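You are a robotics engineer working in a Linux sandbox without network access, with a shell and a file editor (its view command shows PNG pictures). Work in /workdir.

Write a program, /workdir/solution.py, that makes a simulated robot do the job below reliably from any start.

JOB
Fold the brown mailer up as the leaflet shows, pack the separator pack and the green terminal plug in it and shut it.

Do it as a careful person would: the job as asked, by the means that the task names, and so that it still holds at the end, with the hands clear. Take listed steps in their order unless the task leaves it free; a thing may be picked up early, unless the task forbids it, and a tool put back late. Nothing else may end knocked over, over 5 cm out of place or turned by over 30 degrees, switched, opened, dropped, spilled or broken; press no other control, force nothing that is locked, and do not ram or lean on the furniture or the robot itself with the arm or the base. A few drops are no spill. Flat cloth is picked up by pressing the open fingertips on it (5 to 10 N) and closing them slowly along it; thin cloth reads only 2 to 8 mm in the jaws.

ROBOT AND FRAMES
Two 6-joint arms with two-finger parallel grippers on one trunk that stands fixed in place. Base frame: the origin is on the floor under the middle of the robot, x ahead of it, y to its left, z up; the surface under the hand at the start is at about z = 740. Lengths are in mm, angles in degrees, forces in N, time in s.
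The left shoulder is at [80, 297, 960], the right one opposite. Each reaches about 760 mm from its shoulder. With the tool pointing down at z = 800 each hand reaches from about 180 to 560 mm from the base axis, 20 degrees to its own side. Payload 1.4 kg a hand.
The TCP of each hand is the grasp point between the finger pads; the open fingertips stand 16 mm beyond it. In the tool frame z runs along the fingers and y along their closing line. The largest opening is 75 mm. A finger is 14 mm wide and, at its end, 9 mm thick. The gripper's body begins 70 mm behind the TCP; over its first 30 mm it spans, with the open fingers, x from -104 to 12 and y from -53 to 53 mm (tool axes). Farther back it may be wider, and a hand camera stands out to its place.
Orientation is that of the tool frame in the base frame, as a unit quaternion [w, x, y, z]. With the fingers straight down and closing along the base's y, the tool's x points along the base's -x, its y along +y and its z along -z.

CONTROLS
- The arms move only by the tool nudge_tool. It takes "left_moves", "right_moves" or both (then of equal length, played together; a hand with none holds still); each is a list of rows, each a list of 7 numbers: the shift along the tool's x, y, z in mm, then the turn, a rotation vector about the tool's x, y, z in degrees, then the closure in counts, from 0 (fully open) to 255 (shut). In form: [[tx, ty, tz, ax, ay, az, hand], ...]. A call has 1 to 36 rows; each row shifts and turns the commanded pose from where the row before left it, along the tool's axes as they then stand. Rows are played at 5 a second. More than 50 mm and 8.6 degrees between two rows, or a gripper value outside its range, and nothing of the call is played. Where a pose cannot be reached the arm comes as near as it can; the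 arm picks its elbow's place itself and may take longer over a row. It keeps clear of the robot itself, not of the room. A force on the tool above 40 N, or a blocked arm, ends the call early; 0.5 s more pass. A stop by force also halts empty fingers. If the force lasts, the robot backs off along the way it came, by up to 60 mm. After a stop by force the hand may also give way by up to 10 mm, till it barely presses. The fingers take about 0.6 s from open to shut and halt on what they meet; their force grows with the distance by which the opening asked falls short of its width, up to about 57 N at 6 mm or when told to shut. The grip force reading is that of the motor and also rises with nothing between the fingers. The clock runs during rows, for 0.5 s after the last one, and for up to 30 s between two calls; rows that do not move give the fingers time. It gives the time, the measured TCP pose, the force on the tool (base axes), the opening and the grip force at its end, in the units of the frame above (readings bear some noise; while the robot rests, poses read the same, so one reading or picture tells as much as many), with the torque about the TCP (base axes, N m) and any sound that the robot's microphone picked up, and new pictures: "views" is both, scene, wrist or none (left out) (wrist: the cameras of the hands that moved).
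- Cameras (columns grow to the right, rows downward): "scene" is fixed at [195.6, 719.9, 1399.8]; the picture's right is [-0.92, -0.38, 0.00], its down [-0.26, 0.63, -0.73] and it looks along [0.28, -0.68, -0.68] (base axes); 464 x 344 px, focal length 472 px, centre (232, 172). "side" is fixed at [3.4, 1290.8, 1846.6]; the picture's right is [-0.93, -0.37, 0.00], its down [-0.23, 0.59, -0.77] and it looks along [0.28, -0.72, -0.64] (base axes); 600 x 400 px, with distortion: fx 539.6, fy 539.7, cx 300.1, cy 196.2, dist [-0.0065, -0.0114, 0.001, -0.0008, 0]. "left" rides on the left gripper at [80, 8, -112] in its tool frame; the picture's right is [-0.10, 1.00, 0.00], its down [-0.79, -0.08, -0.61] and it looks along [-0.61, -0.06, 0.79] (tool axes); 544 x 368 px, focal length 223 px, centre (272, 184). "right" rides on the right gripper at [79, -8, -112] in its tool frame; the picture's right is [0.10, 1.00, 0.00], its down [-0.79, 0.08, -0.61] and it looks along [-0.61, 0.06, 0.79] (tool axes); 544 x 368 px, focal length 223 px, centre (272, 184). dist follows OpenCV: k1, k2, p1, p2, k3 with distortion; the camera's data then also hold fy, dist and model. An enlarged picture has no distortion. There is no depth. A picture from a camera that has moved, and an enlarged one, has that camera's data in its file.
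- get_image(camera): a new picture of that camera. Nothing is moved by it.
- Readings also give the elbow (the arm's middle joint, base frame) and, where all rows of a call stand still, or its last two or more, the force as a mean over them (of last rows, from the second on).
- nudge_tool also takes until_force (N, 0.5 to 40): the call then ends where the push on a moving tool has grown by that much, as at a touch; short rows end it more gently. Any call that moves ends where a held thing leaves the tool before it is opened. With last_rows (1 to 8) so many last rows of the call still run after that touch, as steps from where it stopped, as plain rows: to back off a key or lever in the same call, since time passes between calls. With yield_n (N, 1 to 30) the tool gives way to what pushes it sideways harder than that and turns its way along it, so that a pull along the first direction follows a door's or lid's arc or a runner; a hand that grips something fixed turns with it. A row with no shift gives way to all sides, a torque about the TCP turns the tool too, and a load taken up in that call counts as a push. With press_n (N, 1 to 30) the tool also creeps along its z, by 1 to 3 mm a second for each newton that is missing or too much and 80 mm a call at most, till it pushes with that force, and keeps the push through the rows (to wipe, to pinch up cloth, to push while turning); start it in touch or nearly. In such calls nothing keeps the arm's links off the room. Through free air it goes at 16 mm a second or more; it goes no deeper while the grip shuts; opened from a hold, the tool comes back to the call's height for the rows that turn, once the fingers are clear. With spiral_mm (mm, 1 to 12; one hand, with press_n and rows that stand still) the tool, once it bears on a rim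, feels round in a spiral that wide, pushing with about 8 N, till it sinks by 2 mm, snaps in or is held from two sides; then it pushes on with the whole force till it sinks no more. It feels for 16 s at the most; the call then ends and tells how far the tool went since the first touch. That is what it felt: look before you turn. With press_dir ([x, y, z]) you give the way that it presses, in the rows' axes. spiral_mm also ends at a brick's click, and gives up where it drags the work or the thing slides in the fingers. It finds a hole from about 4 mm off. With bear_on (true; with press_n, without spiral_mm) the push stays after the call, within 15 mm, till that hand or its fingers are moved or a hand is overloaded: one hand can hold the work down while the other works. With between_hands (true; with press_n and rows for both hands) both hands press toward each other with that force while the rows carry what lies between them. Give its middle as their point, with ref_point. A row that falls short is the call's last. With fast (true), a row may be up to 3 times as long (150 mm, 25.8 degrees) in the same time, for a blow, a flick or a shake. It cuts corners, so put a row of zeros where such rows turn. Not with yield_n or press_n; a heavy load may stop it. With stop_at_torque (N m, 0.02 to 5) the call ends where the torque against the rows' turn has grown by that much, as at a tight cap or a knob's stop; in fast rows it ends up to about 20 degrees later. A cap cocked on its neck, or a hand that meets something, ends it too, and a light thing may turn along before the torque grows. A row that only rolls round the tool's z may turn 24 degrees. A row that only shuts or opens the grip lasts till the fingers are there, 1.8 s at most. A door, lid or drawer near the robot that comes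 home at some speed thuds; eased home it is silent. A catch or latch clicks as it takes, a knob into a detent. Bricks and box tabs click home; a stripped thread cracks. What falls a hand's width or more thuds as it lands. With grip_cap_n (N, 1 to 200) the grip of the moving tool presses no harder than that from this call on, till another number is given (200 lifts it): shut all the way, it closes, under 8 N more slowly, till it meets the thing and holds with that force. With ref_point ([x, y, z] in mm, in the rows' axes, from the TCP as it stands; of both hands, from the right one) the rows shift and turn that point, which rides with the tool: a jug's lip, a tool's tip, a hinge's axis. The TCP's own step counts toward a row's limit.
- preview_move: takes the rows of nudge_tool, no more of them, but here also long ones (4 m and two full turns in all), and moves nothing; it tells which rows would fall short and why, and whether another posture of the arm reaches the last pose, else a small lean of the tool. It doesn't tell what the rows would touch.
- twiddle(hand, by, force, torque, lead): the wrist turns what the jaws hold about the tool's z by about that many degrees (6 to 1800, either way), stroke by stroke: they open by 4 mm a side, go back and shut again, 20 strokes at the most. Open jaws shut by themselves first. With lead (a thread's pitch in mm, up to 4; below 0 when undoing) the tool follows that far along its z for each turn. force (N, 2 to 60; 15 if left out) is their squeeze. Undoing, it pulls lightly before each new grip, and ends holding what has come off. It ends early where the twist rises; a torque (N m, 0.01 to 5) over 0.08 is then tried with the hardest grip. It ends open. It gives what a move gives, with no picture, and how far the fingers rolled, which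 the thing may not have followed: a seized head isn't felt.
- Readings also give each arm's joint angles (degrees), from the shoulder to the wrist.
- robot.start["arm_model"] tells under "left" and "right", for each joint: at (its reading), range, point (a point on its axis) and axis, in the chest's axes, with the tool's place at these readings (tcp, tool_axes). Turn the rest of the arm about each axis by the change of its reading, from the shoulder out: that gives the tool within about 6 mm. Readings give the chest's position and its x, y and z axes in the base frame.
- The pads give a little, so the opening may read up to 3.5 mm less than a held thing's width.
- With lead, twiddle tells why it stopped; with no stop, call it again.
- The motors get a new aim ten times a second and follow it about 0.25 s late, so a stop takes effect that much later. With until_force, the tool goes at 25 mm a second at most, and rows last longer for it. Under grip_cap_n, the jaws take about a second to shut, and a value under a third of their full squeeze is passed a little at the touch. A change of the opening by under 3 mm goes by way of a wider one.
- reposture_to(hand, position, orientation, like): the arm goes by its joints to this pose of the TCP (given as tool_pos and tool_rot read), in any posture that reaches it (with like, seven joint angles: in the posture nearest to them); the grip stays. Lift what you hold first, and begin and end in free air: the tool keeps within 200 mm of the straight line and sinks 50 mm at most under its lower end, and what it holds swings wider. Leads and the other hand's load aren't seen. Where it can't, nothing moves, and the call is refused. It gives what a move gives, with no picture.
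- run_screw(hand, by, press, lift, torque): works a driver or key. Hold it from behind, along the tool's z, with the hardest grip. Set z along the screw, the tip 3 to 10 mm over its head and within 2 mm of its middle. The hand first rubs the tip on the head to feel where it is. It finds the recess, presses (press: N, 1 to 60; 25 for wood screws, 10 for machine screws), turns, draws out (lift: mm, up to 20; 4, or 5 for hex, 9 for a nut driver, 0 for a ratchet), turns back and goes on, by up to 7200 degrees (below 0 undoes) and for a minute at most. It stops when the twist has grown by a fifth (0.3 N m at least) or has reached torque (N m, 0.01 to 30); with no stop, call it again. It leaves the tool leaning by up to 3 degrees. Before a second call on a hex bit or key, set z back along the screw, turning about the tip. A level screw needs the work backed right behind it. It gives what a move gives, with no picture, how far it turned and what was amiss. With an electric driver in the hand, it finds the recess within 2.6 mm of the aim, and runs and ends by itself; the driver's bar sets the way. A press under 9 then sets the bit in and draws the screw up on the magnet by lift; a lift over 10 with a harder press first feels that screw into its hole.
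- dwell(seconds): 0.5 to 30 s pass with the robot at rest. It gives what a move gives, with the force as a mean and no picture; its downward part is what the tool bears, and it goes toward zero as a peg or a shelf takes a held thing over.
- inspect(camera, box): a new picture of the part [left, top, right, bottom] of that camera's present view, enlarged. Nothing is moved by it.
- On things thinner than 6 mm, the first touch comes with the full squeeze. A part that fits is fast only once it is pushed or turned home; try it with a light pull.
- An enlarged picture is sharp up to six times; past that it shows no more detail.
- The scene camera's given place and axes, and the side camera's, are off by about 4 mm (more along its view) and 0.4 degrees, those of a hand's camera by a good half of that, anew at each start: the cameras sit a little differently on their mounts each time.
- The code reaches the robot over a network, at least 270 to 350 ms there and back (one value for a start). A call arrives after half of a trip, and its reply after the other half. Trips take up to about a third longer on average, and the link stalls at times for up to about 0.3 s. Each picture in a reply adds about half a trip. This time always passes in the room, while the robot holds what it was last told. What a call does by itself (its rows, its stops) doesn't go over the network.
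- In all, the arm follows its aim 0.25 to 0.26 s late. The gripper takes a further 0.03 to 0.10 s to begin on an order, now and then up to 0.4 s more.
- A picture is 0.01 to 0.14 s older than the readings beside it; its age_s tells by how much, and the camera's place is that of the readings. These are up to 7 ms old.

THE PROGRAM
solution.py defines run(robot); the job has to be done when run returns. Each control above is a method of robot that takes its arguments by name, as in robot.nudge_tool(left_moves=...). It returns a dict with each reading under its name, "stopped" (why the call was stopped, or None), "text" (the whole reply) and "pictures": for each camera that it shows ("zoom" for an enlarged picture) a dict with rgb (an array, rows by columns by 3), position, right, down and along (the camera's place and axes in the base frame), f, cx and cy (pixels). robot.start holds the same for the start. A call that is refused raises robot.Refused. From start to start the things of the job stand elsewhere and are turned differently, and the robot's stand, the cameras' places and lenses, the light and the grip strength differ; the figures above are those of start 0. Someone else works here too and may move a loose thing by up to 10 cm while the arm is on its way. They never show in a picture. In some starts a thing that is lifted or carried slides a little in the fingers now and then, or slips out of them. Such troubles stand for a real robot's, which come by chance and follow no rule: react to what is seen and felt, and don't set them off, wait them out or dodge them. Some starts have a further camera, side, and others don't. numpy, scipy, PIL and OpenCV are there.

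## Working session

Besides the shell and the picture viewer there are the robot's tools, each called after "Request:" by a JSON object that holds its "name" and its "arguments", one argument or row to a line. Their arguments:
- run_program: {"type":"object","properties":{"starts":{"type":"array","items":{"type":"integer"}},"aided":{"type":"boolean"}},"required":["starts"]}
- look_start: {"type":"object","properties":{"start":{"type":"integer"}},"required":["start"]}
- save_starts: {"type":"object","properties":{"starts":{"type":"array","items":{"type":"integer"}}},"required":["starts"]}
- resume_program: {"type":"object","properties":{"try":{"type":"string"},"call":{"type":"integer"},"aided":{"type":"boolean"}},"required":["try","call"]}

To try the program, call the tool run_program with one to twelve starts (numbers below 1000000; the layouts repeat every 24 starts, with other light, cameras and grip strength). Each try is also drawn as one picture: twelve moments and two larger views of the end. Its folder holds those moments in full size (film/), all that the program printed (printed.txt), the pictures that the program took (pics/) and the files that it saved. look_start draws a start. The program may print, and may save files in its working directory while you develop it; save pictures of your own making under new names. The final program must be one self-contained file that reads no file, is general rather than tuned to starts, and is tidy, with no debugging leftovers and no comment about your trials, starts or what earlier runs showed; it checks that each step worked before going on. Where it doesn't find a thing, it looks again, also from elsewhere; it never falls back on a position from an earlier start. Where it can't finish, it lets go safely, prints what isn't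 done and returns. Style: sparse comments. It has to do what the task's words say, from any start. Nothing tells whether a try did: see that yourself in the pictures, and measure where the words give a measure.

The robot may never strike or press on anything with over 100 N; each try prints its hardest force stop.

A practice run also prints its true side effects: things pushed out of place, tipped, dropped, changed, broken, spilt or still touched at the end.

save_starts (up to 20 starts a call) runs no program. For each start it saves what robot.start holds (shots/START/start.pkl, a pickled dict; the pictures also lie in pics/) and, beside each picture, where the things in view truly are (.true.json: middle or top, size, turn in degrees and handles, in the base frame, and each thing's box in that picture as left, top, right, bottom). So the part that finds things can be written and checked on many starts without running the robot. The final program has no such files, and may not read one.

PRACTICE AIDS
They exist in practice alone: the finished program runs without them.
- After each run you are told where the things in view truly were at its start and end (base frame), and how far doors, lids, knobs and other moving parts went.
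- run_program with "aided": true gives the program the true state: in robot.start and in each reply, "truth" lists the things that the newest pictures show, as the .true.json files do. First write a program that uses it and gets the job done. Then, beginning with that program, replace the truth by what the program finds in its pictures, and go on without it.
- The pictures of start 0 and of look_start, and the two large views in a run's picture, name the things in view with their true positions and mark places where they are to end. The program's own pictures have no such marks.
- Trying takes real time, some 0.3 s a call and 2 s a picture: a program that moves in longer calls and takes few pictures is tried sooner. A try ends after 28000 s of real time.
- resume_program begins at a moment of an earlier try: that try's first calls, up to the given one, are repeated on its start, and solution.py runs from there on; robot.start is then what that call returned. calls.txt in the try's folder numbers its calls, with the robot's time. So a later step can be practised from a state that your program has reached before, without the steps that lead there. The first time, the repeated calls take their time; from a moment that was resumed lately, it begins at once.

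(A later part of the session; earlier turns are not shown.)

```bash
cd /workdir; cat src/c_vision.py src/c_wpush.py src/c_xitems.py
```

```text
# ---------------------------------------------------------------- seeing

class View:
    """A picture, the pose of its camera, and its colours measured against the table's."""

    def __init__(self, picture, arm=None):
        self.f, self.centre = picture["f"], np.array([picture["cx"], picture["cy"]]) - 0.5
        self.camera = Frame(picture["position"], np.array([picture[k] for k in ("right", "down", "along")]).T)
        self.size = np.array(picture["rgb"].shape[1::-1])
        r, g, b = np.log(cv2.GaussianBlur(picture["rgb"].astype(np.float32), (0, 0), 0.7) + 10).transpose(2, 0, 1)
        light, warm, green = (r + g + b) / 3, r - b, g - (r + b) / 2
        bright = light > np.percentile(light, 70)
        table = bright & (warm <= np.percentile(warm[bright], 40))
        self.light, self.warm, self.green = (c - np.median(c[table]) for c in (light, warm, green))
        self.card = (self.warm > 0.27) & (self.green < 0.12 + 0.15 * self.warm)
        self.bare = (np.abs(self.warm) < 0.2) & (self.light > -0.7)
        if arm:
            p, R = arm.measured
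            self.hand, self.q, self.terms = arm.name, arm.q, error_terms(arm.name, arm.q)
            self.mount = Frame((self.camera.origin - p) @ R, R.T @ self.camera.R)
            self.camera = self.placed(arm.errors, arm.camera_error)
        self.nominal = self.camera

    def placed(self, errors, camera_error):
        p, R = forward(self.hand, self.q + (errors * self.terms).sum(0))[:2]
        return Frame(p + R @ (self.mount.origin + camera_error[:3]), R @ rot(camera_error[3:]) @ self.mount.R)

    def project(self, points, camera=None):
        d = (camera or self.camera).local(points)
        return d[..., :2] / np.maximum(d[..., 2:], 1) * self.f + self.centre

    def rays(self, pixels):
        return np.c_[(pixels - self.centre) / self.f, np.ones(len(pixels))] @ self.camera.R.T

    def shows(self, pixels, border=2):
        return ((pixels >= border) & (pixels < self.size - 1 - border)).all(-1)

    def sample(self, image, pixels):
        return map_coordinates(image.astype(np.float32), [pixels[..., 1], pixels[..., 0]], order=1, mode="nearest")


def edge_samples():
    """Points along the panels' edges and along the slots and slits: owner, place, tangent, whether in a slit."""
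    samples, names = [], list(PANELS)
    for i, panel in enumerate(PANELS.values()):
        corners = np.array([(x, y, 0) for x, y in panel.outline])
        for a, b in zip(corners, np.roll(corners, -1, 0)):
            length = np.linalg.norm(b - a)
            for t in np.linspace(0, 1, int(length / 4) + 2)[1:-1] if length > 7 else ():
                p = a + (b - a) * t
                if abs(p[0]) < 208 or not 15 < abs(p[1]) < 41:
                    samples.append((i, p, (b - a) / length, False))
    for hand, s in SIDE.items():
        for end, k in (("front", -1), ("back", 1)):
            samples += [(0, (s * 81.2, k * y, 0), (0, 1, 0), True) for y in range(21, 37, 3)]
            samples += [(names.index(f"{hand} {end} ear"), (s * x, k * 54.7, 0), (1, 0, 0), True) for x in range(90, 128, 4)]
    return map(np.array, zip(*samples))


def panel_masks():
    masks = np.zeros((len(PANELS), 600, 600), np.uint8)
    for mask, panel in zip(masks, PANELS.values()):
        cv2.fillPoly(mask, [np.round((np.array(panel.outline) + 300) * 16).astype(np.int32)], 1, shift=4)
    return masks.astype(bool)


EDGE_OWNER, EDGE_POINTS, EDGE_TANGENTS, EDGE_SLIT = edge_samples()
INNER, OUTLINE, SLIT = range(3)
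MASKS = panel_masks()


class Shape:
    """The mailer at a pose with its hinges at given angles."""

    def __init__(self, frame, angles):
        frames = unfold(frame, angles)
        self.origins, self.axes = (np.array([getattr(frames[n], k) for n in PANELS]) for k in ("origin", "R"))
        self.points = self.origins[EDGE_OWNER] + np.einsum("nij,nj->ni", self.axes[EDGE_OWNER], EDGE_POINTS)

    def hit(self, view, pixels):
        """The nearest panel at each pixel, or -1."""
        start = np.einsum("pi,pij->pj", view.camera.origin - self.origins, self.axes)[:, None]
        way = view.rays(pixels) @ self.axes
        depth = -start[..., 2] / np.where(way[..., 2] == 0, 1e-9, way[..., 2])
        x, y = np.clip(start[..., :2] + way[..., :2] * depth[..., None] + 300.5, 0, 599).astype(int).transpose(2, 0, 1)
        depth = np.where(MASKS[np.arange(len(PANELS))[:, None], y, x] & (depth > 0), depth, np.inf)
        return np.where(np.isfinite(depth.min(0)), depth.argmin(0), -1)

    def edges(self, view):
        """The edge samples in sight: their numbers, pixels, outward normals and kinds."""
        pixels = view.project(self.points)
        along = view.project(self.points + np.einsum("nij,nj->ni", self.axes[EDGE_OWNER], EDGE_TANGENTS)) - pixels
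        normals = along[:, ::-1] * [1, -1] / (np.linalg.norm(along, axis=1, keepdims=True) + 1e-9)
        ahead, behind = (self.hit(view, pixels + s * normals) for s in (2.5, -2.5))
        normals[ahead == EDGE_OWNER] *= -1
        beyond = np.where(ahead == EDGE_OWNER, behind, ahead)
        far = self.hit(view, pixels + 5 * normals)
        level = np.abs((self.axes[beyond, :, 2] * self.axes[EDGE_OWNER, :, 2]).sum(1))
        outline = (beyond < 0) & (far < 0)
        edge = ((ahead == EDGE_OWNER) != (behind == EDGE_OWNER)) & (outline | (beyond >= 0) & (level < 0.85))
        slit = ((ahead == EDGE_OWNER) | (behind == EDGE_OWNER)) & (beyond >= 0) & (level > 0.998)
        seen = np.where(EDGE_SLIT, slit, edge) & view.shows(pixels)
        return np.flatnonzero(seen), pixels[seen], normals[seen], np.where(EDGE_SLIT, SLIT, outline)[seen]


def find_edges(view, pixels, normals, kinds, reach):
    """Looks along each normal for the edge; gives its offset in pixels and its strength, 1 for a plain one."""
    s = np.arange(-reach - 4.5, reach + 4.6, 0.5)
    line = pixels[:, None] + normals[:, None] * s[:, None]
    light, warm = view.sample(view.light, line), view.sample(view.warm, line)
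    inside, outside, tone = np.s_[:, 4:-14], np.s_[:, 14:-4], warm + light / 2
    rise, fade = light[outside] - light[inside], warm[inside] - warm[outside]
    on_table = (light[outside] > -1) & (rise > 0) & (warm[inside] > 0.27) & (warm[outside] < 0.3)
    on_card = np.minimum(warm[inside], warm[outside]) > 0.27
    banks = np.minimum(tone[:, :-18], tone[:, 18:])
    dip = (banks - tone[:, 9:-9]) * (np.minimum(warm[:, :-18], warm[:, 18:]) > 0.27)
    strength = np.choose(kinds[:, None], [np.abs(rise) * on_card / 0.12, np.clip(fade, 0, 0.5) * on_table / 0.2, dip / 0.1])
    rows, best = np.arange(len(pixels)), np.argmax(strength * (1 - 0.3 * np.abs(s[9:-9]) / max(reach, 3)), 1)
    window = rows[:, None], best[:, None] + np.arange(18)
    step = np.diff(light)[window] * np.where(kinds == OUTLINE, 1, np.sign(rise[rows, best]))[:, None] * (np.abs(np.arange(18) - 8.5) < 5)
    hollow = banks[rows, best, None] - (tone[:, 1:] + tone[:, :-1])[window] / 2
    weight = np.maximum(np.where(kinds[:, None] == SLIT, hollow, step), 0) ** 2 + 1e-9
    return (weight * (s[window[1]] + 0.25)).sum(1) / weight.sum(1), strength[rows, best]


def carried_by(hinges):
    """Which edge samples move with any of these hinges."""
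    moving = set(hinges)
    for name, panel in PANELS.items():
        if panel.parent in moving:
            moving.add(name)
    return np.array([name in moving for name in PANELS])[EDGE_OWNER]


def match(view, shape, reach, unsure=()):
    numbers, pixels, normals, kinds = shape.edges(view)
    offset, strength = find_edges(view, pixels, normals, kinds, reach)
    found = (strength > 1) & ~carried_by(unsure)[numbers] & ((kinds != INNER) | (reach < 6))
    return numbers[found], (pixels + normals * offset[:, None])[found], normals[found]


def misfit(view, shape, matched, camera=None):
    numbers, pixels, normals = matched
    return ((view.project(shape.points[numbers], camera) - pixels) * normals).sum(1)


def find_blank(views):
    """The flat blank's frame, from a plan of the table that all views add to."""
    cell = 4
    x, y = np.meshgrid(np.arange(-100, 900, cell), np.arange(-560, 560, cell))
    grid = np.dstack([x, y, np.full(x.shape, TABLE)])
    plan, seen = np.zeros(x.shape, np.float32), np.ones(x.shape, np.float32)
    for view in views:
        pixels = view.project(grid)
        vote = view.sample(view.card.astype(np.float32) - view.bare, pixels) * view.shows(pixels)
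        plan, seen = plan + vote, seen + np.abs(vote)
    blank = MASKS.any(0).astype(np.uint8)
    stencil = cv2.resize(2 * blank.astype(np.float32) - cv2.dilate(blank, np.ones((45, 45))), None, fx=1 / cell, fy=1 / cell, interpolation=cv2.INTER_AREA)
    middle, best = 300 / cell - 0.5, (-np.inf,)
    for turn in range(-180, 180, 4):
        turned = cv2.warpAffine(stencil, cv2.getRotationMatrix2D((middle, middle), -turn, 1), stencil.shape)
        _, score, _, (i, j) = cv2.minMaxLoc(cv2.matchTemplate(plan / seen, turned, cv2.TM_CCORR))
        best = max(best, (score / np.abs(stencil).sum(), x[0, i] + middle * cell, y[j, 0] + middle * cell, turn))
    return WORLD.sub(*best[1:]), best[0]


def moved(frame, x):
    return Frame(frame.origin + x[:3], rot(x[3:6]) @ frame.R)


def refine(residuals, x, scale, rounds=2):
    """Robust least squares from x, with x itself as the residuals of the prior; gives the covariance too."""
    for _ in range(rounds):
        r = residuals(x)
        J = np.array([residuals(x + d) - r for d in np.eye(len(x)) * 1e-3]).T * 1e3
        step = np.zeros(len(x))
        for _ in range(5):
            weighted = J.T / (1 + ((r + J @ step) / scale) ** 2)
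            covariance = np.linalg.inv(weighted @ J + np.eye(len(x)))
            step = -covariance @ (weighted @ r + x)
        x = x + step
    return x, covariance


def resect(view, shape):
    """Where the camera must be to see the shape as it does, and how firmly each direction is known."""
    start, x, spread = view.camera, np.zeros(6), 30
    for reach in (30, 20, 12, 6, 4, 3):
        matched = match(view, shape, reach)
        x, covariance = refine(lambda x: misfit(view, shape, matched, moved(start, x * spread)), x, reach / 6)
        view.camera = moved(start, x * spread)
    close = np.abs(misfit(view, shape, matched)) < 1
    found, view.camera = view.camera, start
    return (found, covariance * spread ** 2 * 0.6) if close.sum() > max(45, 0.7 * len(close)) else None


def calibrate(arms, views, blank):
    """Fits the joints' errors, the cameras' mounts and the blank's pose to views of the flat blank."""
    spread = np.r_[[3.0] * 6, [1.0] * 6, [2.0] * 6, [2.0] * 3, [0.25] * 3]
    floor, sights = np.diag([0.7, 0.7, 0.7, 0.2, 0.2, 0.2]) ** 2, []
    for view in views:
        found = resect(view, Shape(blank, {}))
        if found:
            sights.append((view, found[0], np.linalg.cholesky(np.linalg.inv(found[1] + floor)).T))

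    def unpack(x):
        parts = {h: (p[:18].reshape(3, 6), p[18:]) for h, p in zip(HANDS, x[3:].reshape(2, -1) * spread)}
        return blank.sub(*x[:3] * 30), parts

    def residuals(x):
        frame, parts = unpack(x)
        out = np.zeros((len(sights), 6))
        for row, (view, seen, weight) in zip(out, sights):
            camera = view.placed(*parts[view.hand])
            row[:] = weight @ np.r_[blank(*frame.local(camera.origin)) - seen.origin, unrot(blank.R @ frame.R.T @ camera.R @ seen.R.T)]
        return out.ravel()

    x = np.zeros(3 + 2 * len(spread))
    for scale in (50, 10, 4):
        x = refine(residuals, x, scale, 1)[0]
    frame, parts = unpack(x)
    for hand, (errors, camera_error) in parts.items():
        arms[hand].recalibrate(errors, camera_error)
    for view in views:
        view.camera = view.nominal = view.placed(*parts[view.hand])
    good = np.linalg.norm(residuals(x).reshape(-1, 6), axis=1) < 7
    return frame, {h: int(sum(ok and s[0].hand == h for ok, s in zip(good, sights))) for h in HANDS}


def track(views, frame, angles, free=(), unsure=(), reaches=(5, 3), spread=15):
    """Refines the mailer's pose, the free hinges' angles and the cameras; gives how many edges fit, and their share."""
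    x = np.zeros(3 + len(free) + 6 * len(views))
    starts = [view.nominal for view in views]

    def state(x):
        turned = {name: angles.get(name, 0) + 10 * a for name, a in zip(free, x[3:])}
        return frame.sub(*x[:3] * [spread, spread, spread / 2]), {**angles, **turned}

    def cameras(x):
        for start, e in zip(starts, x[3 + len(free):].reshape(-1, 6)):
            Q, arm = rot(0.4 * e[3:]), 130 * start.R[:, 2]
            yield Frame(start.origin + 1.2 * e[:3] + arm - Q @ arm, Q @ start.R)

    def residuals(x):
        shape = Shape(*state(x))
        return np.concatenate([misfit(view, shape, m, c) for view, m, c in zip(views, matches, cameras(x))]) / 2

    for reach in reaches:
        matches = [match(view, Shape(*state(x)), reach, unsure) for view in views]
        x = refine(residuals, x, reach / 8)[0]
        for view, camera in zip(views, cameras(x)):
            view.camera = camera
    close = np.abs(residuals(x)) < 0.7
    return *state(x), int(close.sum()), close.mean() if len(close) else 0


def evidence(views, shape, hinge):
    """How well the pictures bear out the edges that move with this hinge."""
    wanted, score = carried_by([hinge]), 0
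    for view in views:
        numbers, pixels, normals, kinds = shape.edges(view)
        hand = view.sample(view.warm + view.light, pixels - 3 * normals) < -0.9
        keep = wanted[numbers] & (kinds != SLIT) & ~hand
        offset, strength = find_edges(view, pixels[keep], normals[keep], kinds[keep], 1.5)
        score += (np.clip(strength / 1.6, 0, 1) * (np.abs(offset) < 2) - 0.4).sum()
    return score

# ---------------------------------------------------------------- sliding the flat blank

FRICTION_CENTRE, FRICTION_RADIUS = 70j, 140.0
BLANK_HULL = np.array([complex(x, y) for x, y in both_halves([(133, -113), (211, -50), (211, 50), (130, 195), (65, 272)])])
Shove = namedtuple("Shove", "place out shifts turns")


def make_shoves():
    """Strokes of a fingertip in a corner of the blank, and how the blank follows; points are complex numbers."""
    shoves = []
    for s in (1, -1):
        for x, y, out, cone in ((138.5, -60, -45, 56), (138.5, 60, 45, 56), (79.5, 220, 50, 50), (215, 0, 0, 24),
                                (50, -119, -90, 24), (190, -56, -90, 24), (190, 56, 90, 24), (135.5, 177, 0, 20)):
            place, away = complex(s * x, y), complex(s * cos(out), sin(out))
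            for off in np.linspace(-cone, cone, 1 + 2 * round(cone / 14)):
                push, arm = -away * np.exp(1j * np.radians(off)), place - FRICTION_CENTRE
                spin = (arm.conjugate() * push).imag / FRICTION_RADIUS ** 2 + 1e-9
                pole = FRICTION_CENTRE + 1j * push / spin
                for length in (8, 15, 25, 40, 60, 85, 120, 170):
                    turns = np.exp(1j * np.linspace(0, 1, 7) * np.sign(spin) * length / abs(place - pole))
                    if length < 100 or cone > 40:
                        shoves.append(Shove(place, away, pole * (1 - turns), turns))
    return shoves


SHOVES = make_shoves()


def planar(frame):
    return complex(*frame.origin[:2]), complex(*frame.R[:2, 0])


def reach_cost(hand, points):
    r = np.abs(points - complex(*FOOT[hand][:2]))
    return np.where((points.real > 240) & (r > 220) & (r < 570), np.maximum(r - 400, 0) / 15, np.inf).max(-1)


def plan_shove(box, goal, keep_off=(), beam=40):
    """The first of a few strokes that bring the blank nearest to the goal, and the hand for it."""
    places, shifts, turns = (np.array([getattr(s, k) for s in SHOVES]) for k in ("place", "shifts", "turns"))
    shifts, turns = shifts[:, ::3], turns[:, ::3]
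    effort = 14 + np.abs(shifts[:, -1] + (turns[:, -1] - 1) * places) / 25
    (at, heading), (goal_at, goal_heading) = planar(box), planar(goal)
    far_goal = goal_at.real + 280
    far = max((at + heading * BLANK_HULL).real.max(), far_goal) + 3
    at, heading, spent, first, best = np.array([at]), np.array([heading]), np.zeros(1), None, (np.inf, None, None)
    for _ in range(5):
        ats, headings = at[:, None, None] + heading[:, None, None] * shifts, heading[:, None, None] * turns
        reach = np.array([reach_cost(h, ats + headings * places[:, None]) for h in HANDS])
        hull = ats[..., 1:, None] + headings[..., 1:, None] * BLANK_HULL
        centre = ats[..., -1] + headings[..., -1] * FRICTION_CENTRE
        cost = spent[:, None] + effort + reach.min(0) + 3 * np.maximum(hull.real.max((-1, -2)) - far, 0) + np.maximum(340 - centre.real, 0)
        cost += np.maximum(hull[..., -1, :].real.max(-1) - far_goal, 0) / 8
        for thing in keep_off:
            cost += np.maximum(90 - np.abs(hull - thing).min((-1, -2)), 0)
        miss = np.hypot(np.abs(centre - goal_at - goal_heading * FRICTION_CENTRE), 170 * np.angle(headings[..., -1] / goal_heading))
        i, j = np.unravel_index(np.argsort((cost + 1.5 * miss).ravel())[:beam], cost.shape)
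        first = [(SHOVES[b], HANDS[reach[:, a, b].argmin()]) if first is None else first[a] for a, b in zip(i, j)]
        at, heading, spent = ats[i, j, -1], headings[i, j, -1], cost[i, j]
        score = spent + 4 * miss[i, j]
        if score.min() < best[0]:
            best = score.min(), *first[score.argmin()]
    return best[1:]


def reaching(hand, p, camera=0, least=0):
    """Fingers down at a point, the camera outward, the hand leaning toward its shoulder as far as it must."""
    side = WORLD.sub(0, 0, -90).side(hand)
    way = (FOOT[hand] - p) @ side.R
    return side.tool(camera, np.clip((np.hypot(*way[:2]) - 450) / 3.2, least, 50), azimuth(way))

# ---------------------------------------------------------------- the things to pack

# An item is known by the colour of its mark: the plug's whole body, the pack's label.
Item = namedtuple("Item", "name length width mark warmth spot")
ITEM_HEIGHT, GRASP_HEIGHT, PACKING_LEAN = 18, 7, 32
ITEMS = (Item("separator pack", 72, 44, (57, 30, 0), (0.8, 9), -21),
         Item("green terminal plug", 61, 24, (61, 24, 18), (-2, 0.25), 29))
ROUND = np.array([(cos(a), sin(a)) for a in range(0, 360, 10)]).T
HAND_CORNERS = np.array([(x, y, -z) for x, w, z in ((90, 15, 140), (95, 15, 120), (12, 53, 86), (-104, 53, 86), (10, 55, 45), (-45, 50, 55))
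                         for y in (-w, w)])


def corners(length, width, height=0):
    return np.array([(x * length / 2, y * width / 2, ITEM_HEIGHT - z) for x in (-1, 1) for y in (-1, 1) for z in (0, height)])


def fit_item(view, pixels, item, floor):
    """The item's frame whose mark best fills the outline of these pixels, and the misfit in mm."""
    ray = view.rays(pixels.mean(0)[None])[0]
    depth = (TABLE + floor + ITEM_HEIGHT - view.camera.origin[2]) / min(ray[2], -1e-3)
    x, y, _ = view.camera.origin + depth * ray
    if not (140 < x < 780 and abs(y) < 620):
        return None, np.inf
    extent, mark, best = (pixels @ ROUND).max(0), corners(*item.mark), (None, np.inf)
    for turn in (0, 60, 120):
        def place(e):
            return WORLD.sub(x + 40 * e[0], y + 40 * e[1], turn + 60 * e[2], floor)

        def residuals(e):
            outline = view.project(place(e).origin + mark @ place(e).R.T) @ ROUND
            return (outline.max(0) + e[3] / 5 - extent) * depth / view.f
        e = refine(residuals, np.zeros(4), 5, 5)[0]
        best = min(best, (place(e), residuals(e).std() + abs(e[3]) / 5 * depth / view.f / 2 + depth / 1000), key=lambda fit: fit[1])
    return best


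def find_item(views, item, floor=0, most=3):
    best = None, most
    for view in views:
        mask = (view.green > 0.3) & (view.warm > item.warmth[0]) & (view.warm < item.warmth[1])
        mask = cv2.morphologyEx(mask.astype(np.uint8), cv2.MORPH_CLOSE, np.ones((3, 3)))
        for contour in cv2.findContours(mask, cv2.RETR_EXTERNAL, cv2.CHAIN_APPROX_NONE)[0]:
            if len(contour) > 16:
                best = min(best, fit_item(view, contour[:, 0].astype(float), item, floor), key=lambda fit: fit[1])
    return best[0]


def plan_grasp(arm, item, place):
    """The hand's axes for an item, and whether they suit packing; far or near items are gripped askew or lengthwise."""
    options = []
    for end, skew, lean in product((0, 180, 90, 270), (0, 10, -10, 20, -20), (PACKING_LEAN, 20, 40, 45, 5, -10)):
        R, lengthwise = place.tool(end + skew, lean), end % 180 > 0
        hand = place(0, 0, GRASP_HEIGHT) + HAND_CORNERS @ R.T
        if lengthwise and (item.length > 65 or abs(skew) > 10) or ((hand[:, 0] < 190) & (hand[:, 2] < 875)).any():
            continue
        margin = min(arm.solve(Aim(place(0, 0, z), R))[2] for z in (GRASP_HEIGHT, 100))
        if margin > 5:
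            options.append((2 * abs(skew) + abs(lean - PACKING_LEAN) / 10 + 15 * lengthwise + 0.5 / margin, R))
    if not options:
        raise Trouble(f"the {item.name} is out of reach")
    cost, R = min(options, key=lambda option: option[0])
    return R, cost < 0.2
```

```bash
cd /workdir; cat tools/lg.sh; ls runs | tail -12; tools/lg.sh 074_start13 fear xx 260 | head -50
```

```text
# lg.sh run from to : log between marks
sed -n "/MARK $2 /,/MARK $3 /p" /workdir/runs/$1/log.txt | grep -v ITEM | sed 's/, 74[12]\]/]/; s/np.float64//g; s/  */ /g; s/\[ /[/g; s/ \]/]/g' | cut -c1-${4:-190}
068_start22
069_start22
070_start22
071_start22
072_start22
073_start22
074_start0
074_start11
074_start13
074_start16
074_start2
074_start5
MARK fear call 346 t 517.2
L19 l 208 0.76 err[-0.4 -1.6] 0.5 | bw=28 fw=91 | ([359, 26], -48, 0) bw=29 fw=88 lbe=96 riw=16
L20 l 228 0.85 err[0.1 1.6] 0.5 | lbe=97 bw=28 | ([359, 26], -48, 0) bw=29 fw=88 lbe=96 riw=16
L21 r 410 0.84 err[-2.6 -3.1] -0.1 | bw=84 l=-0 rbe=90 fw=88 rfe=89 | ([430, -4], -96, 0) bw=85 fw=88 lbe=94 liw=20 l=-2 riw=16
MARK back call 376 t 559.9
 up ([432, -4], -96, 0) bw=85 riw=42 rwt=9 w 1.2 54.0 el[-0.8 -2.9 -3.3] F[-0.2 -0. 11.2] er[0.4 -0.9 -0.9] F[3.2 -3.4 2.7]
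 over ([433, -4], -95, 0) bw=85 riw=129 rwt=10 w 1.2 39.4 el[-1.3 -2.8 -3.] F[-0.3 0.1 11.7] er[0.1 -3.2 -2.7] F[2.8 -3. 3.4]
 STOP 390 stopped in row 5 (right hand): the held thing left the tool; the commanded pose is now the measured one
 narrow ([434, 1], -96, 0) bw=85 lbe=94 riw=127 rwt=48 w 1.2 13.4 el[-3.1 -1.2 -3.6] F[0.3 2.3 11.5] er[-4.3 -0.7 3.6] F[-0.1 -2.1 4.5]
 squeezed ([434, 1], -96, 0) bw=85 lbe=94 riw=125 rwt=55 w 1.2 10.1 el[-3.3 -1.3 -3.8] F[-0.6 1.7 11.7] er[-3.9 0.8 10.] F[2. -5.5 10.7]
 pressed ([435, 1], -96, 0) bw=86 lbe=94 liw=20 riw=114 rwt=65 w 1.2 14.3 el[-3.2 -1.2 -3.9] F[-1. 0.8 10.9] er[-2.8 -6.1 -6.3] F[-0.7 -0.9 17.1]
 squeezed ([436, 0], -95, 0) bw=86 riw=123 rwt=56 w 1.2 11.3 el[-3.2 -1.3 -3.9] F[-1.1 2.4 10.2] er[-2.9 -3.7 1.6] F[0.7 -3. 8.9]
 pressed ([436, 0], -95, 0) bw=86 liw=20 riw=117 rwt=63 w 1.2 14.3 el[-3.2 -1.3 -4.] F[-0.2 1.1 11.7] er[-2.1 -7.7 -7.6] F[1.6 -2.6 18.7]
 squeezed ([436, 0], -95, 1) bw=86 liw=20 riw=119 rwt=60 w 1.2 11.8 el[-3.2 -1.3 -4.] F[-1.8 1.7 10.] er[-2.3 -5.4 -1.7] F[2.1 -5.4 7.1]
 pressed ([436, 0], -95, 0) bw=86 liw=20 riw=116 rwt=64 w 1.2 13.9 el[-3.2 -1. -4.1] F[-0.4 1.7 11.2] er[-1.9 -8.7 -8.7] F[0.5 -2.6 19.9]
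 squeezed ([437, -1], -95, 1) bw=87 liw=20 riw=117 rwt=63 w 1.2 12.1 el[-3.3 -1. -4.1] F[-1.9 0.8 9.7] er[-2.3 -6.1 -1.4] F[1.5 -4.5 7.4]
 pressed ([437, 0], -95, 0) bw=86 liw=20 riw=114 rwt=66 w 1.2 14.1 el[-3.4 -0.6 -4.4] F[-1.5 1.1 10.1] er[-1.2 -11.2 -10.2] F[0.8 -4.2 21.1]
 squeezed ([437, 0], -95, 2) bw=88 liw=20 riw=116 rwt=64 w 1.2 12.4 el[-3.4 -0.7 -4.3] F[-1.4 0.9 9.] er[-2.3 -6.4 -2.4] F[1.1 -4.5 5.7]
 pressed ([438, 0], -95, 0) bw=86 liw=20 riw=116 rwt=64 w 1.2 13.6 el[-3.5 0.1 -4.5] F[-1.2 1.4 10.9] er[-1.8 -11. -10.] F[1.3 -2.7 21.4]
 squeezed ([438, 0], -95, 1) bw=88 liw=20 riw=118 rwt=61 w 1.2 11.6 el[-3.7 0. -4.5] F[-1.1 1.5 9.2] er[-2.6 -5.7 -1.8] F[2.5 -5.1 5.3]
 pressed ([439, 0], -95, 0) bw=87 liw=20 riw=118 rwt=62 w 1.2 15.7 el[-3.7 0.6 -4.6] F[-0.7 1.8 10.2] er[-1.7 -9.9 -9.9] F[0.4 -4.5 22.6]
 STOP 440 stopped in row 5 (right hand): the held thing left the tool; the commanded pose is now the measured one
TROUBLE the tabs of the right wall did not click home ['roll:24', 'roll_side:374'] call 441 t 642.4 ([440, -1], -94, 0) bw=87 liw=20 riw=118 rwt=61
```

```bash
cd /workdir; tools/lg.sh 074_start5 fear box 260 | head -50
```

```text
MARK fear call 479 t 709.0
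L22 l 153 0.57 err[1.8 -0.8] 0.1 | bw=30 fw=91 | ([334, 31], -47, 0) bw=31 fw=88 lbe=95 rfe=86 riw=21
L23 l 208 0.79 err[1.6 0.8] -0.6 | lbe=94 bw=30 | ([334, 31], -47, 0) bw=31 fw=88 lbe=94 rfe=86 riw=21
L24 r 409 0.82 err[-1.1 0.3] -0.7 | bw=85 l=1 rbe=90 fw=89 rfe=84 | ([415, 0], -91, 0) bw=87 fw=88 liw=21 l=-2 rfe=86 riw=21
MARK back call 507 t 750.7
 up ([418, -1], -90, 0) bw=88 riw=43 rwt=10 w 0.8 53.9 el[-3.7 -2. 0.2] F[-0.9 -1.8 13.] er[-0.3 1.3 0.6] F[3.4 -3.8 2.7]
 over ([418, 0], -90, 0) bw=88 riw=128 rwt=9 w 0.8 40.1 el[-4.3 -1.6 0.3] F[-1.5 -1.7 13.1] er[-0.5 -1.1 -0.2] F[3. -1.3 2.8]
 narrow ([419, 5], -91, 0) bw=88 riw=127 rwt=49 w 0.8 13.2 el[-6.2 -0.1 -0.1] F[-1.4 -1.2 12.7] er[-3.6 1.7 5.1] F[-0.4 -2.1 5.7]
 squeezed ([421, 7], -91, 0) bw=88 riw=126 rwt=54 w 0.8 9.2 el[-8.1 1.1 -0.1] F[-2. 0.6 11.5] er[-5.9 4. 10.3] F[4.2 -4.9 9.]
 SOUND 525 heard: click, click
 pressed ([421, 7], -91, 0) bw=88 w 0.8 14.4 el[-8. 1.2 -0.1] F[-1.3 -1.4 12.8] er[-3.8 -1.5 -3.3] F[0. -0.9 19.3]
MARK locked call 536 t 788.9
L25 l 369 0.87 err[1.9 0.4] 0.0 | bw=87 l=1 lbe=90 fw=87 | ([421, 5], -91, 0) bw=89 fw=85 liw=21
 over ([421, 5], -91, 0) bw=88 fw=85 lfe=165 w 0.3 5.8 el[-1.9 2.8 -0.1] F[0.7 1.6 0.1] er[0.3 -3.1 -3.9] F[0.9 -1.9 13.3]
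L26 l 390 0.87 err[1.6 0.9] 0.1 | lfe=92 fw=87 | ([421, 4], -91, 0) bw=88 fw=85 liw=21
MARK lfear call 553 t 813.2
 up ([422, 4], -91, 0) liw=38 lwt=8 w 53.9 5.8 el[-2.2 0.9 -0.2] F[-4.2 -2.2 2.2] er[0.5 -3. -4.] F[-0.5 -0.2 12.]
 over ([422, 4], -91, 0) bw=88 liw=126 lwt=9 w 40.3 5.8 el[1. 0.3 0.2] F[-1.8 -2.2 3.6] er[0.9 -3. -3.9] F[-0.7 -0.6 12.4]
 STOP 565 stopped in row 5 (left hand): the held thing left the tool; the commanded pose is now the measured one
 narrow ([422, 3], -91, 0) bw=88 liw=128 lwt=47 w 13.3 5.8 el[3. 2.9 5.6] F[-0.5 -1.8 4.] er[1.4 -3.2 -3.9] F[-2.7 2.8 13.]
 squeezed ([422, 3], -91, 0) bw=88 liw=125 lwt=54 w 10.1 5.8 el[3. 3.5 12.5] F[-2.9 -4.4 10.7] er[1.4 -3.2 -4.] F[-2. 3. 11.8]
 pressed ([422, 2], -91, 0) bw=88 liw=105 lwt=73 w 13.9 5.8 el[3.2 -3.6 -5.8] F[-1. 0.6 15.9] er[1.3 -3.3 -4.1] F[-1.9 3.2 10.4]
 STOP 575 stopped in row 3 (left hand): the held thing left the tool; the commanded pose is now the measured one
 squeezed ([423, -1], -91, 0) bw=88 liw=113 lwt=67 w 7.8 5.8 el[7.8 -0.5 0.7] F[-5.7 -4.3 9.4] er[3.7 -2.9 -4.2] F[1.3 3.1 13.3]
 SOUND 581 heard: click, click
 pressed ([423, -1], -91, 0) bw=88 liw=86 lwt=94 w 13.9 5.8 el[4. -4.8 -7.6] F[0.6 0.4 19.8] er[3.8 -2.8 -4.2] F[-0.6 1.5 13.3]
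MARK box call 586 t 858.0
```

```bash
cd /workdir; ls runs/074_start13; sed -n 392,398p runs/074_start13/calls.txt | cut -c1-600; cat hand.py; cat tools/clear.py | head -40; cat tools/dry.py
```

```text
calls.txt
film.png
log.txt
look001.pkl
look002.pkl
look003.pkl
look004.pkl
look005.pkl
look006.pkl
look007.pkl
look008.pkl
look009.pkl
look010.pkl
look011.pkl
look012.pkl
look013.pkl
look014.pkl
look015.pkl
look016.pkl
look017.pkl
look018.pkl
look019.pkl
look020.pkl
look021.pkl
mark_back.pkl
mark_clear.pkl
mark_ears.pkl
mark_fear.pkl
mark_front.pkl
mark_pried.pkl
mark_slid.pkl
mark_survey.pkl
mark_tipped.pkl
printed.txt
solution.py
392 583.1 s get_image
393 583.6 s preview_move
394 585.8 s nudge_tool
395 586.1 s get_image
396 586.6 s preview_move
397 589.9 s nudge_tool
398 590.2 s get_image
from lib import *
from scipy.spatial import cKDTree, ConvexHull
def boxv(x,y,z): return np.array([(a,b,c) for a in x for b in y for c in z],float)
def cylv(c,ax,r,l0,l1,n=12):
    ax=unit(ax); u=unit(np.cross(ax,[.3,.5,.8])); v=np.cross(ax,u)
    return np.array([c+ax*l+r*(u*np.cos(a)+v*np.sin(a)) for l in (l0,l1) for a in np.arange(n)*2*np.pi/n])
def finger_parts():
    tip=np.array([(6,0,16),(-5,0,16),(6,4,16),(-5,4,16),(8,0,-10),(-27,0,-10),(8,9,-10),(-27,8,-10)],float)
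    mid=np.array([(8,0,-10),(-27,0,-10),(8,9,-10),(-27,8,-10),(10,0,-45),(-58,0,-45),(10,26,-45),(-58,14,-45)],float)
    top=np.array([(10,0,-45),(-58,0,-45),(10,26,-45),(-58,14,-45),(11,0,-68),(-92,0,-60),(-92,0,-68),(11,32,-58),(11,32,-68),(-92,18,-60),(-92,18,-68)],float)
    return [tip,mid,top]
def hand_parts(h,w):
    P={}
    for s in (1,-1):
        for i,f in enumerate(finger_parts()): P[f'f{i}{"+-"[s<0]}']=(f+[0,w/2,0])*[1,s,1]
    P['body']=boxv((-104,12),(-53,53),(-100,-70)); P['motor']=cylv(np.array([-44.,0,0]),[0,0,1],29,-195,-100)
    P['lug']=boxv((-102,-72),(-16,16),(-125,-100))
    cy=8 if h=='left' else -8
    P['cam']=boxv((-13,13),(-13,13),(-24,0))@Ry(-37.6).T+[80,cy,-112]; P['stick']=boxv((-5,80),(cy-4,cy+4),(-128,-120))
    return P
def surf(V,step=5):
    out=[]
    for t in V[ConvexHull(V).simplices]:
        n=int(max(np.linalg.norm(t-np.roll(t,1,0),axis=1))/step)+1
        i,j=np.mgrid[:n+1,:n+1]; m=i+j<=n; a,b=i[m]/n,j[m]/n
        out.append(t[0]+a[:,None]*(t[1]-t[0])+b[:,None]*(t[2]-t[0]))
    out=np.vstack(out); return out[np.unique(np.round(out/(step*.6)),axis=0,return_index=True)[1]]
_c={}
def cloud(h,p,R,w=0,arm=True):
    if (h,w) not in _c:
        P=hand_parts(h,w); S={k:surf(v) for k,v in P.items()}; _c[h,w]=np.vstack(list(S.values())),np.concatenate([[k]*len(v) for k,v in S.items()])
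    X,L=_c[h,w]; X=X@R.T+p
    if arm:
        q=ik(h,p,R)[0]; _,_,ps,ax=fk(h,q,True); a5=ax[4]*SIGN[h][4]
        for n,V in (('j5',cylv(ps[4],a5,30,28,75)),('j4',cylv(ps[3],ax[3],32,-35,35)),('l4',cylv(ps[4]+a5*50,ps[3]-ps[4],28,0,85)),('fore',cylv(ps[3],ps[2]+unit(np.cross(ps[3]-ps[2],ax[3]))*60-ps[3],28,0,250))):
            S=surf(V,9); X=np.vstack([X,S]); L=np.r_[L,[n]*len(S)]
    return X,L
def gap(A,B):
    d,i=cKDTree(A[0]).query(B[0]); j=np.argmin(d); return d[j],A[1][i[j]],B[1][j]
import sys; sys.path.insert(0,'/workdir')
import hand as HM
exec(open('/workdir/dev.py').read())
from scipy.spatial import cKDTree
def panel_dist(X,F,outline):
    L=F.local(X); P=np.array(outline,float); a=P; b=np.roll(P,-1,0); d=b-a
    t=np.clip(((L[:,None,:2]-a)*d).sum(2)/(d*d).sum(1),0,1); e=np.linalg.norm(L[:,None,:2]-a-t[...,None]*d,axis=2).min(1)
    y=L[:,1:2]; ins=(((a[:,1]>y)!=(b[:,1]>y))&(L[:,:1]<a[:,0]+(y-a[:,1])*d[:,0]/np.where(d[:,1]==0,1e-9,d[:,1]))).sum(1)%2==1
    return np.hypot(np.where(ins,0,e),L[:,2])
def cloud(h,aim):
    w=round(75*(1-(aim.grip if aim.grip is not None else 255)/255)/3)*3
    return HM.cloud(h,aim.p-aim.R@TIP,aim.R,w)
def clear(aims,B,ang,tag='',lim=14):
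    Fs=unfold(B,ang); C={h:cloud(h,a) for h,a in aims.items()}; out=[]
    for h,a in aims.items():
        q,m=inverse(h,a.p,a.R); X,L=C[h]; s=f'{h[0]} m{m:.0f} q{q.round().astype(int).tolist()}'
        low=X[:,2]<872
        if low.any() and X[low,0].min()<190: s+=f' BAR{X[low,0].min():.0f}'
        nt=~np.char.startswith(L,'f0'); i=np.argmin(X[nt,2])
        if X[nt,2][i]<752: s+=f' table:{X[nt,2][i]-740:.0f}{L[nt][i]}'
        for n,p in PANELS.items():
            d=panel_dist(X,Fs[n],p.outline); i=np.argmin(d)
            if d[i]<lim: s+=f' {short(n)}:{d[i]:.0f}{L[i]}'
        out.append(s)
    if len(C)==2: g=HM.gap(C['left'],C['right']); out.append(f'gap {g[0]:.0f} {g[1]} {g[2]}')
    print(tag,' | '.join(out))
def draw(aims,B,ang,sc=1.3):
    Fs=unfold(B,ang); ims=[]
    for ax in ((0,1),(0,2),(1,2)):
        im=np.full((440,520,3),255,np.uint8); c=np.array([260,260 if ax[1]==1 else 420])
        f=lambda X:(B.local(np.array(X))[:,ax]*[sc,-sc]+c).round().astype(np.int32)
        for h,a in aims.items():
            for p in f(cloud(h,a)[0]): cv2.circle(im,tuple(map(int,p)),0,(90,90,200) if h=='left' else (90,170,90))
        for n,p in PANELS.items(): cv2.polylines(im,[f([Fs[n](x,y,0) for x,y in p.outline])],True,(160,80,0),1,cv2.LINE_AA)
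        ims.append(im)
    return np.hstack(ims)
def save(*ims):
    cv2.imwrite('/workdir/view/a.png',np.vstack(ims)[...,::-1])
def both(**k): return {f'{h} {n.replace("_"," ")}':v for n,v in k.items() for h in HANDS}
exec(open('/workdir/tools/clear.py').read())
class Dry:
    """kinematic stand-in: follows commands exactly; reports bar / hand-hand / table closeness"""
    class Refused(Exception): pass
    def __init__(s,start=22,verbose=True):
        s.start=pickle.load(open(f'/workdir/shots/{start}/start.pkl','rb')); s.state={}; s.t=0; s.verbose=verbose; s.hook=None; s.n=0; s.min_width=0; s.table=False
        for h in HANDS: a=Arm(h,s.start); s.state[h]=[a.measured[0]-a.measured[1]@TIP,a.measured[1],0]
    def reply(s):
        r={'stopped':None,'text':'heard: click','pictures':{},'time_s':s.t}
        for h,(p,R,g) in s.state.items():
            r[h+'_tool_pos']=p; r[h+'_tool_rot']=np.roll(Rotation.from_matrix(R).as_quat(),1); r[h+'_grip_width']=max(75*(1-g/255),s.min_width); r[h+'_force']=[0,0,0]; r[h+'_joint angles']=[0]*7
        return r
    def preview_move(s,**k): s.t+=.35; return {'text':''}
    def reposture_to(s,**k): return s.reply()
    def dwell(s,seconds): s.t+=seconds; return s.reply()
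    def nudge_tool(s,**k):
        n=max(len(k.get(h+'_moves',[])) for h in HANDS); s.t+=n*.2+.85; bad={}; s.n+=1
        for i in range(n):
            for h in HANDS:
                if h+'_moves' in k:
                    r=k[h+'_moves'][i]; p,R,_=s.state[h]; s.state[h]=[p+R@r[:3],R@rot(r[3:6]),r[6]]
            if i%3==0 or i==n-1:
                aims={h:Aim(p+R@TIP,R,g) for h,(p,R,g) in s.state.items()}; C={h:cloud(h,a) for h,a in aims.items()}
                for h,(X,L) in C.items():
                    low=X[:,2]<872
                    if low.any() and X[low,0].min()<180: bad[h[0]+'BAR']=min(bad.get(h[0]+'BAR',999),X[low,0].min())
                    nt=~np.char.startswith(L,'f0')
                    if X[nt,2].min()<748 and s.table: bad[h[0]+'table']=min(bad.get(h[0]+'table',999),X[nt,2].min()-740)
                    m=inverse(h,aims[h].p,aims[h].R)[1]
                    if m<8: bad[h[0]+'margin']=min(bad.get(h[0]+'margin',99),m)
                    if s.hook: s.hook(h,X,L,bad)
                if np.linalg.norm(aims['left'].p-aims['right'].p)<330:
                    g=HM.gap((C['left'][0][::3],C['left'][1][::3]),(C['right'][0][::3],C['right'][1][::3]))
                    if g[0]<30: key=f'gap {g[1]}-{g[2]}'; bad[key]=min(bad.get(key,99),g[0])
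        if bad and s.verbose:
            import traceback; st=[f'{f.name}:{f.lineno}' for f in traceback.extract_stack()[:-1] if f.name not in('play','move','go','g','<module>')]
            print('DRY',st[-2:],{k:round(v) for k,v in bad.items()})
        return s.reply()
exec(open('/workdir/steps.py').read())
class DryJob(Job):
    def look(s,*h,scan={},free=()):
        if 'tuck flap' in scan: return 200,.9
        for n,(lo,hi) in scan.items(): s.angles[n]=s.angles.get(n,-5)+10 if hi<50 else 52 if hi<70 else 42 if 'inner' in n else 80 if n=='front wall' else 92
        return 200,.9
    def find_flat(s,*h): return 200,.9
    def mark(s,n): print('MARK',n,round(s.robot.t))
def dryjob(B):
    D=Dry(22); J=DryJob(D); J.box=B; return J

def touches(J,lim=3,skip=()):
    def hook(h,X,L,bad):
        import traceback
        if any(f.name in skip for f in traceback.extract_stack()): return
        Fs=unfold(J.box,J.angles); near=np.linalg.norm(X-J.box.origin,axis=1)<330; X,L=X[near][::2],L[near][::2]
        for n,p in PANELS.items():
            if Fs[n].R[2,2]<.97 and len(X):
                d=panel_dist(X,Fs[n],p.outline); i=np.argmin(d)
                if d[i]<lim: bad[f'{h[0]}:{L[i][:4]}-{short(n)}']=d[i]
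    J.robot.hook=hook

def dryrun(B,angles,*stages,setup=None):
    global JOINT_STIFFNESS
    import io,contextlib
    K=JOINT_STIFFNESS.copy()
    for ff in (1,0):
        JOINT_STIFFNESS=K*(1 if ff else 1e6); J=dryjob(B); J.angles=dict(angles); J.robot.verbose=False; J.aside(*HANDS)
        if setup: setup(J)
        J.robot.verbose=True; out=io.StringIO()
        if not ff: touches(J,skip=('tip_back','raise_front','bend_tuck','shut'))
        with contextlib.redirect_stdout(out):
            try:
                for f in stages: f(J)
            except Trouble as e:
                import traceback; print('TROUBLE',e,[f'{f.name}:{f.lineno}' for f in traceback.extract_tb(e.__traceback__)[1:] if f.name not in('play','move','go','g')])
        last=None
        for l in out.getvalue().splitlines():
            if l.startswith('DRY'):
                d=eval(l[l.index('{'):]); d={k:v for k,v in d.items() if ('BAR' in k or 'margin' in k)==bool(ff) and not ':f0' in k and (not k.startswith('gap') or v<22)}
                if d and d!=last: print(l[:l.index('{')],d)
                last=d
            elif not ff or 'TROUBLE' in l: print(l)
    JOINT_STIFFNESS=K
```

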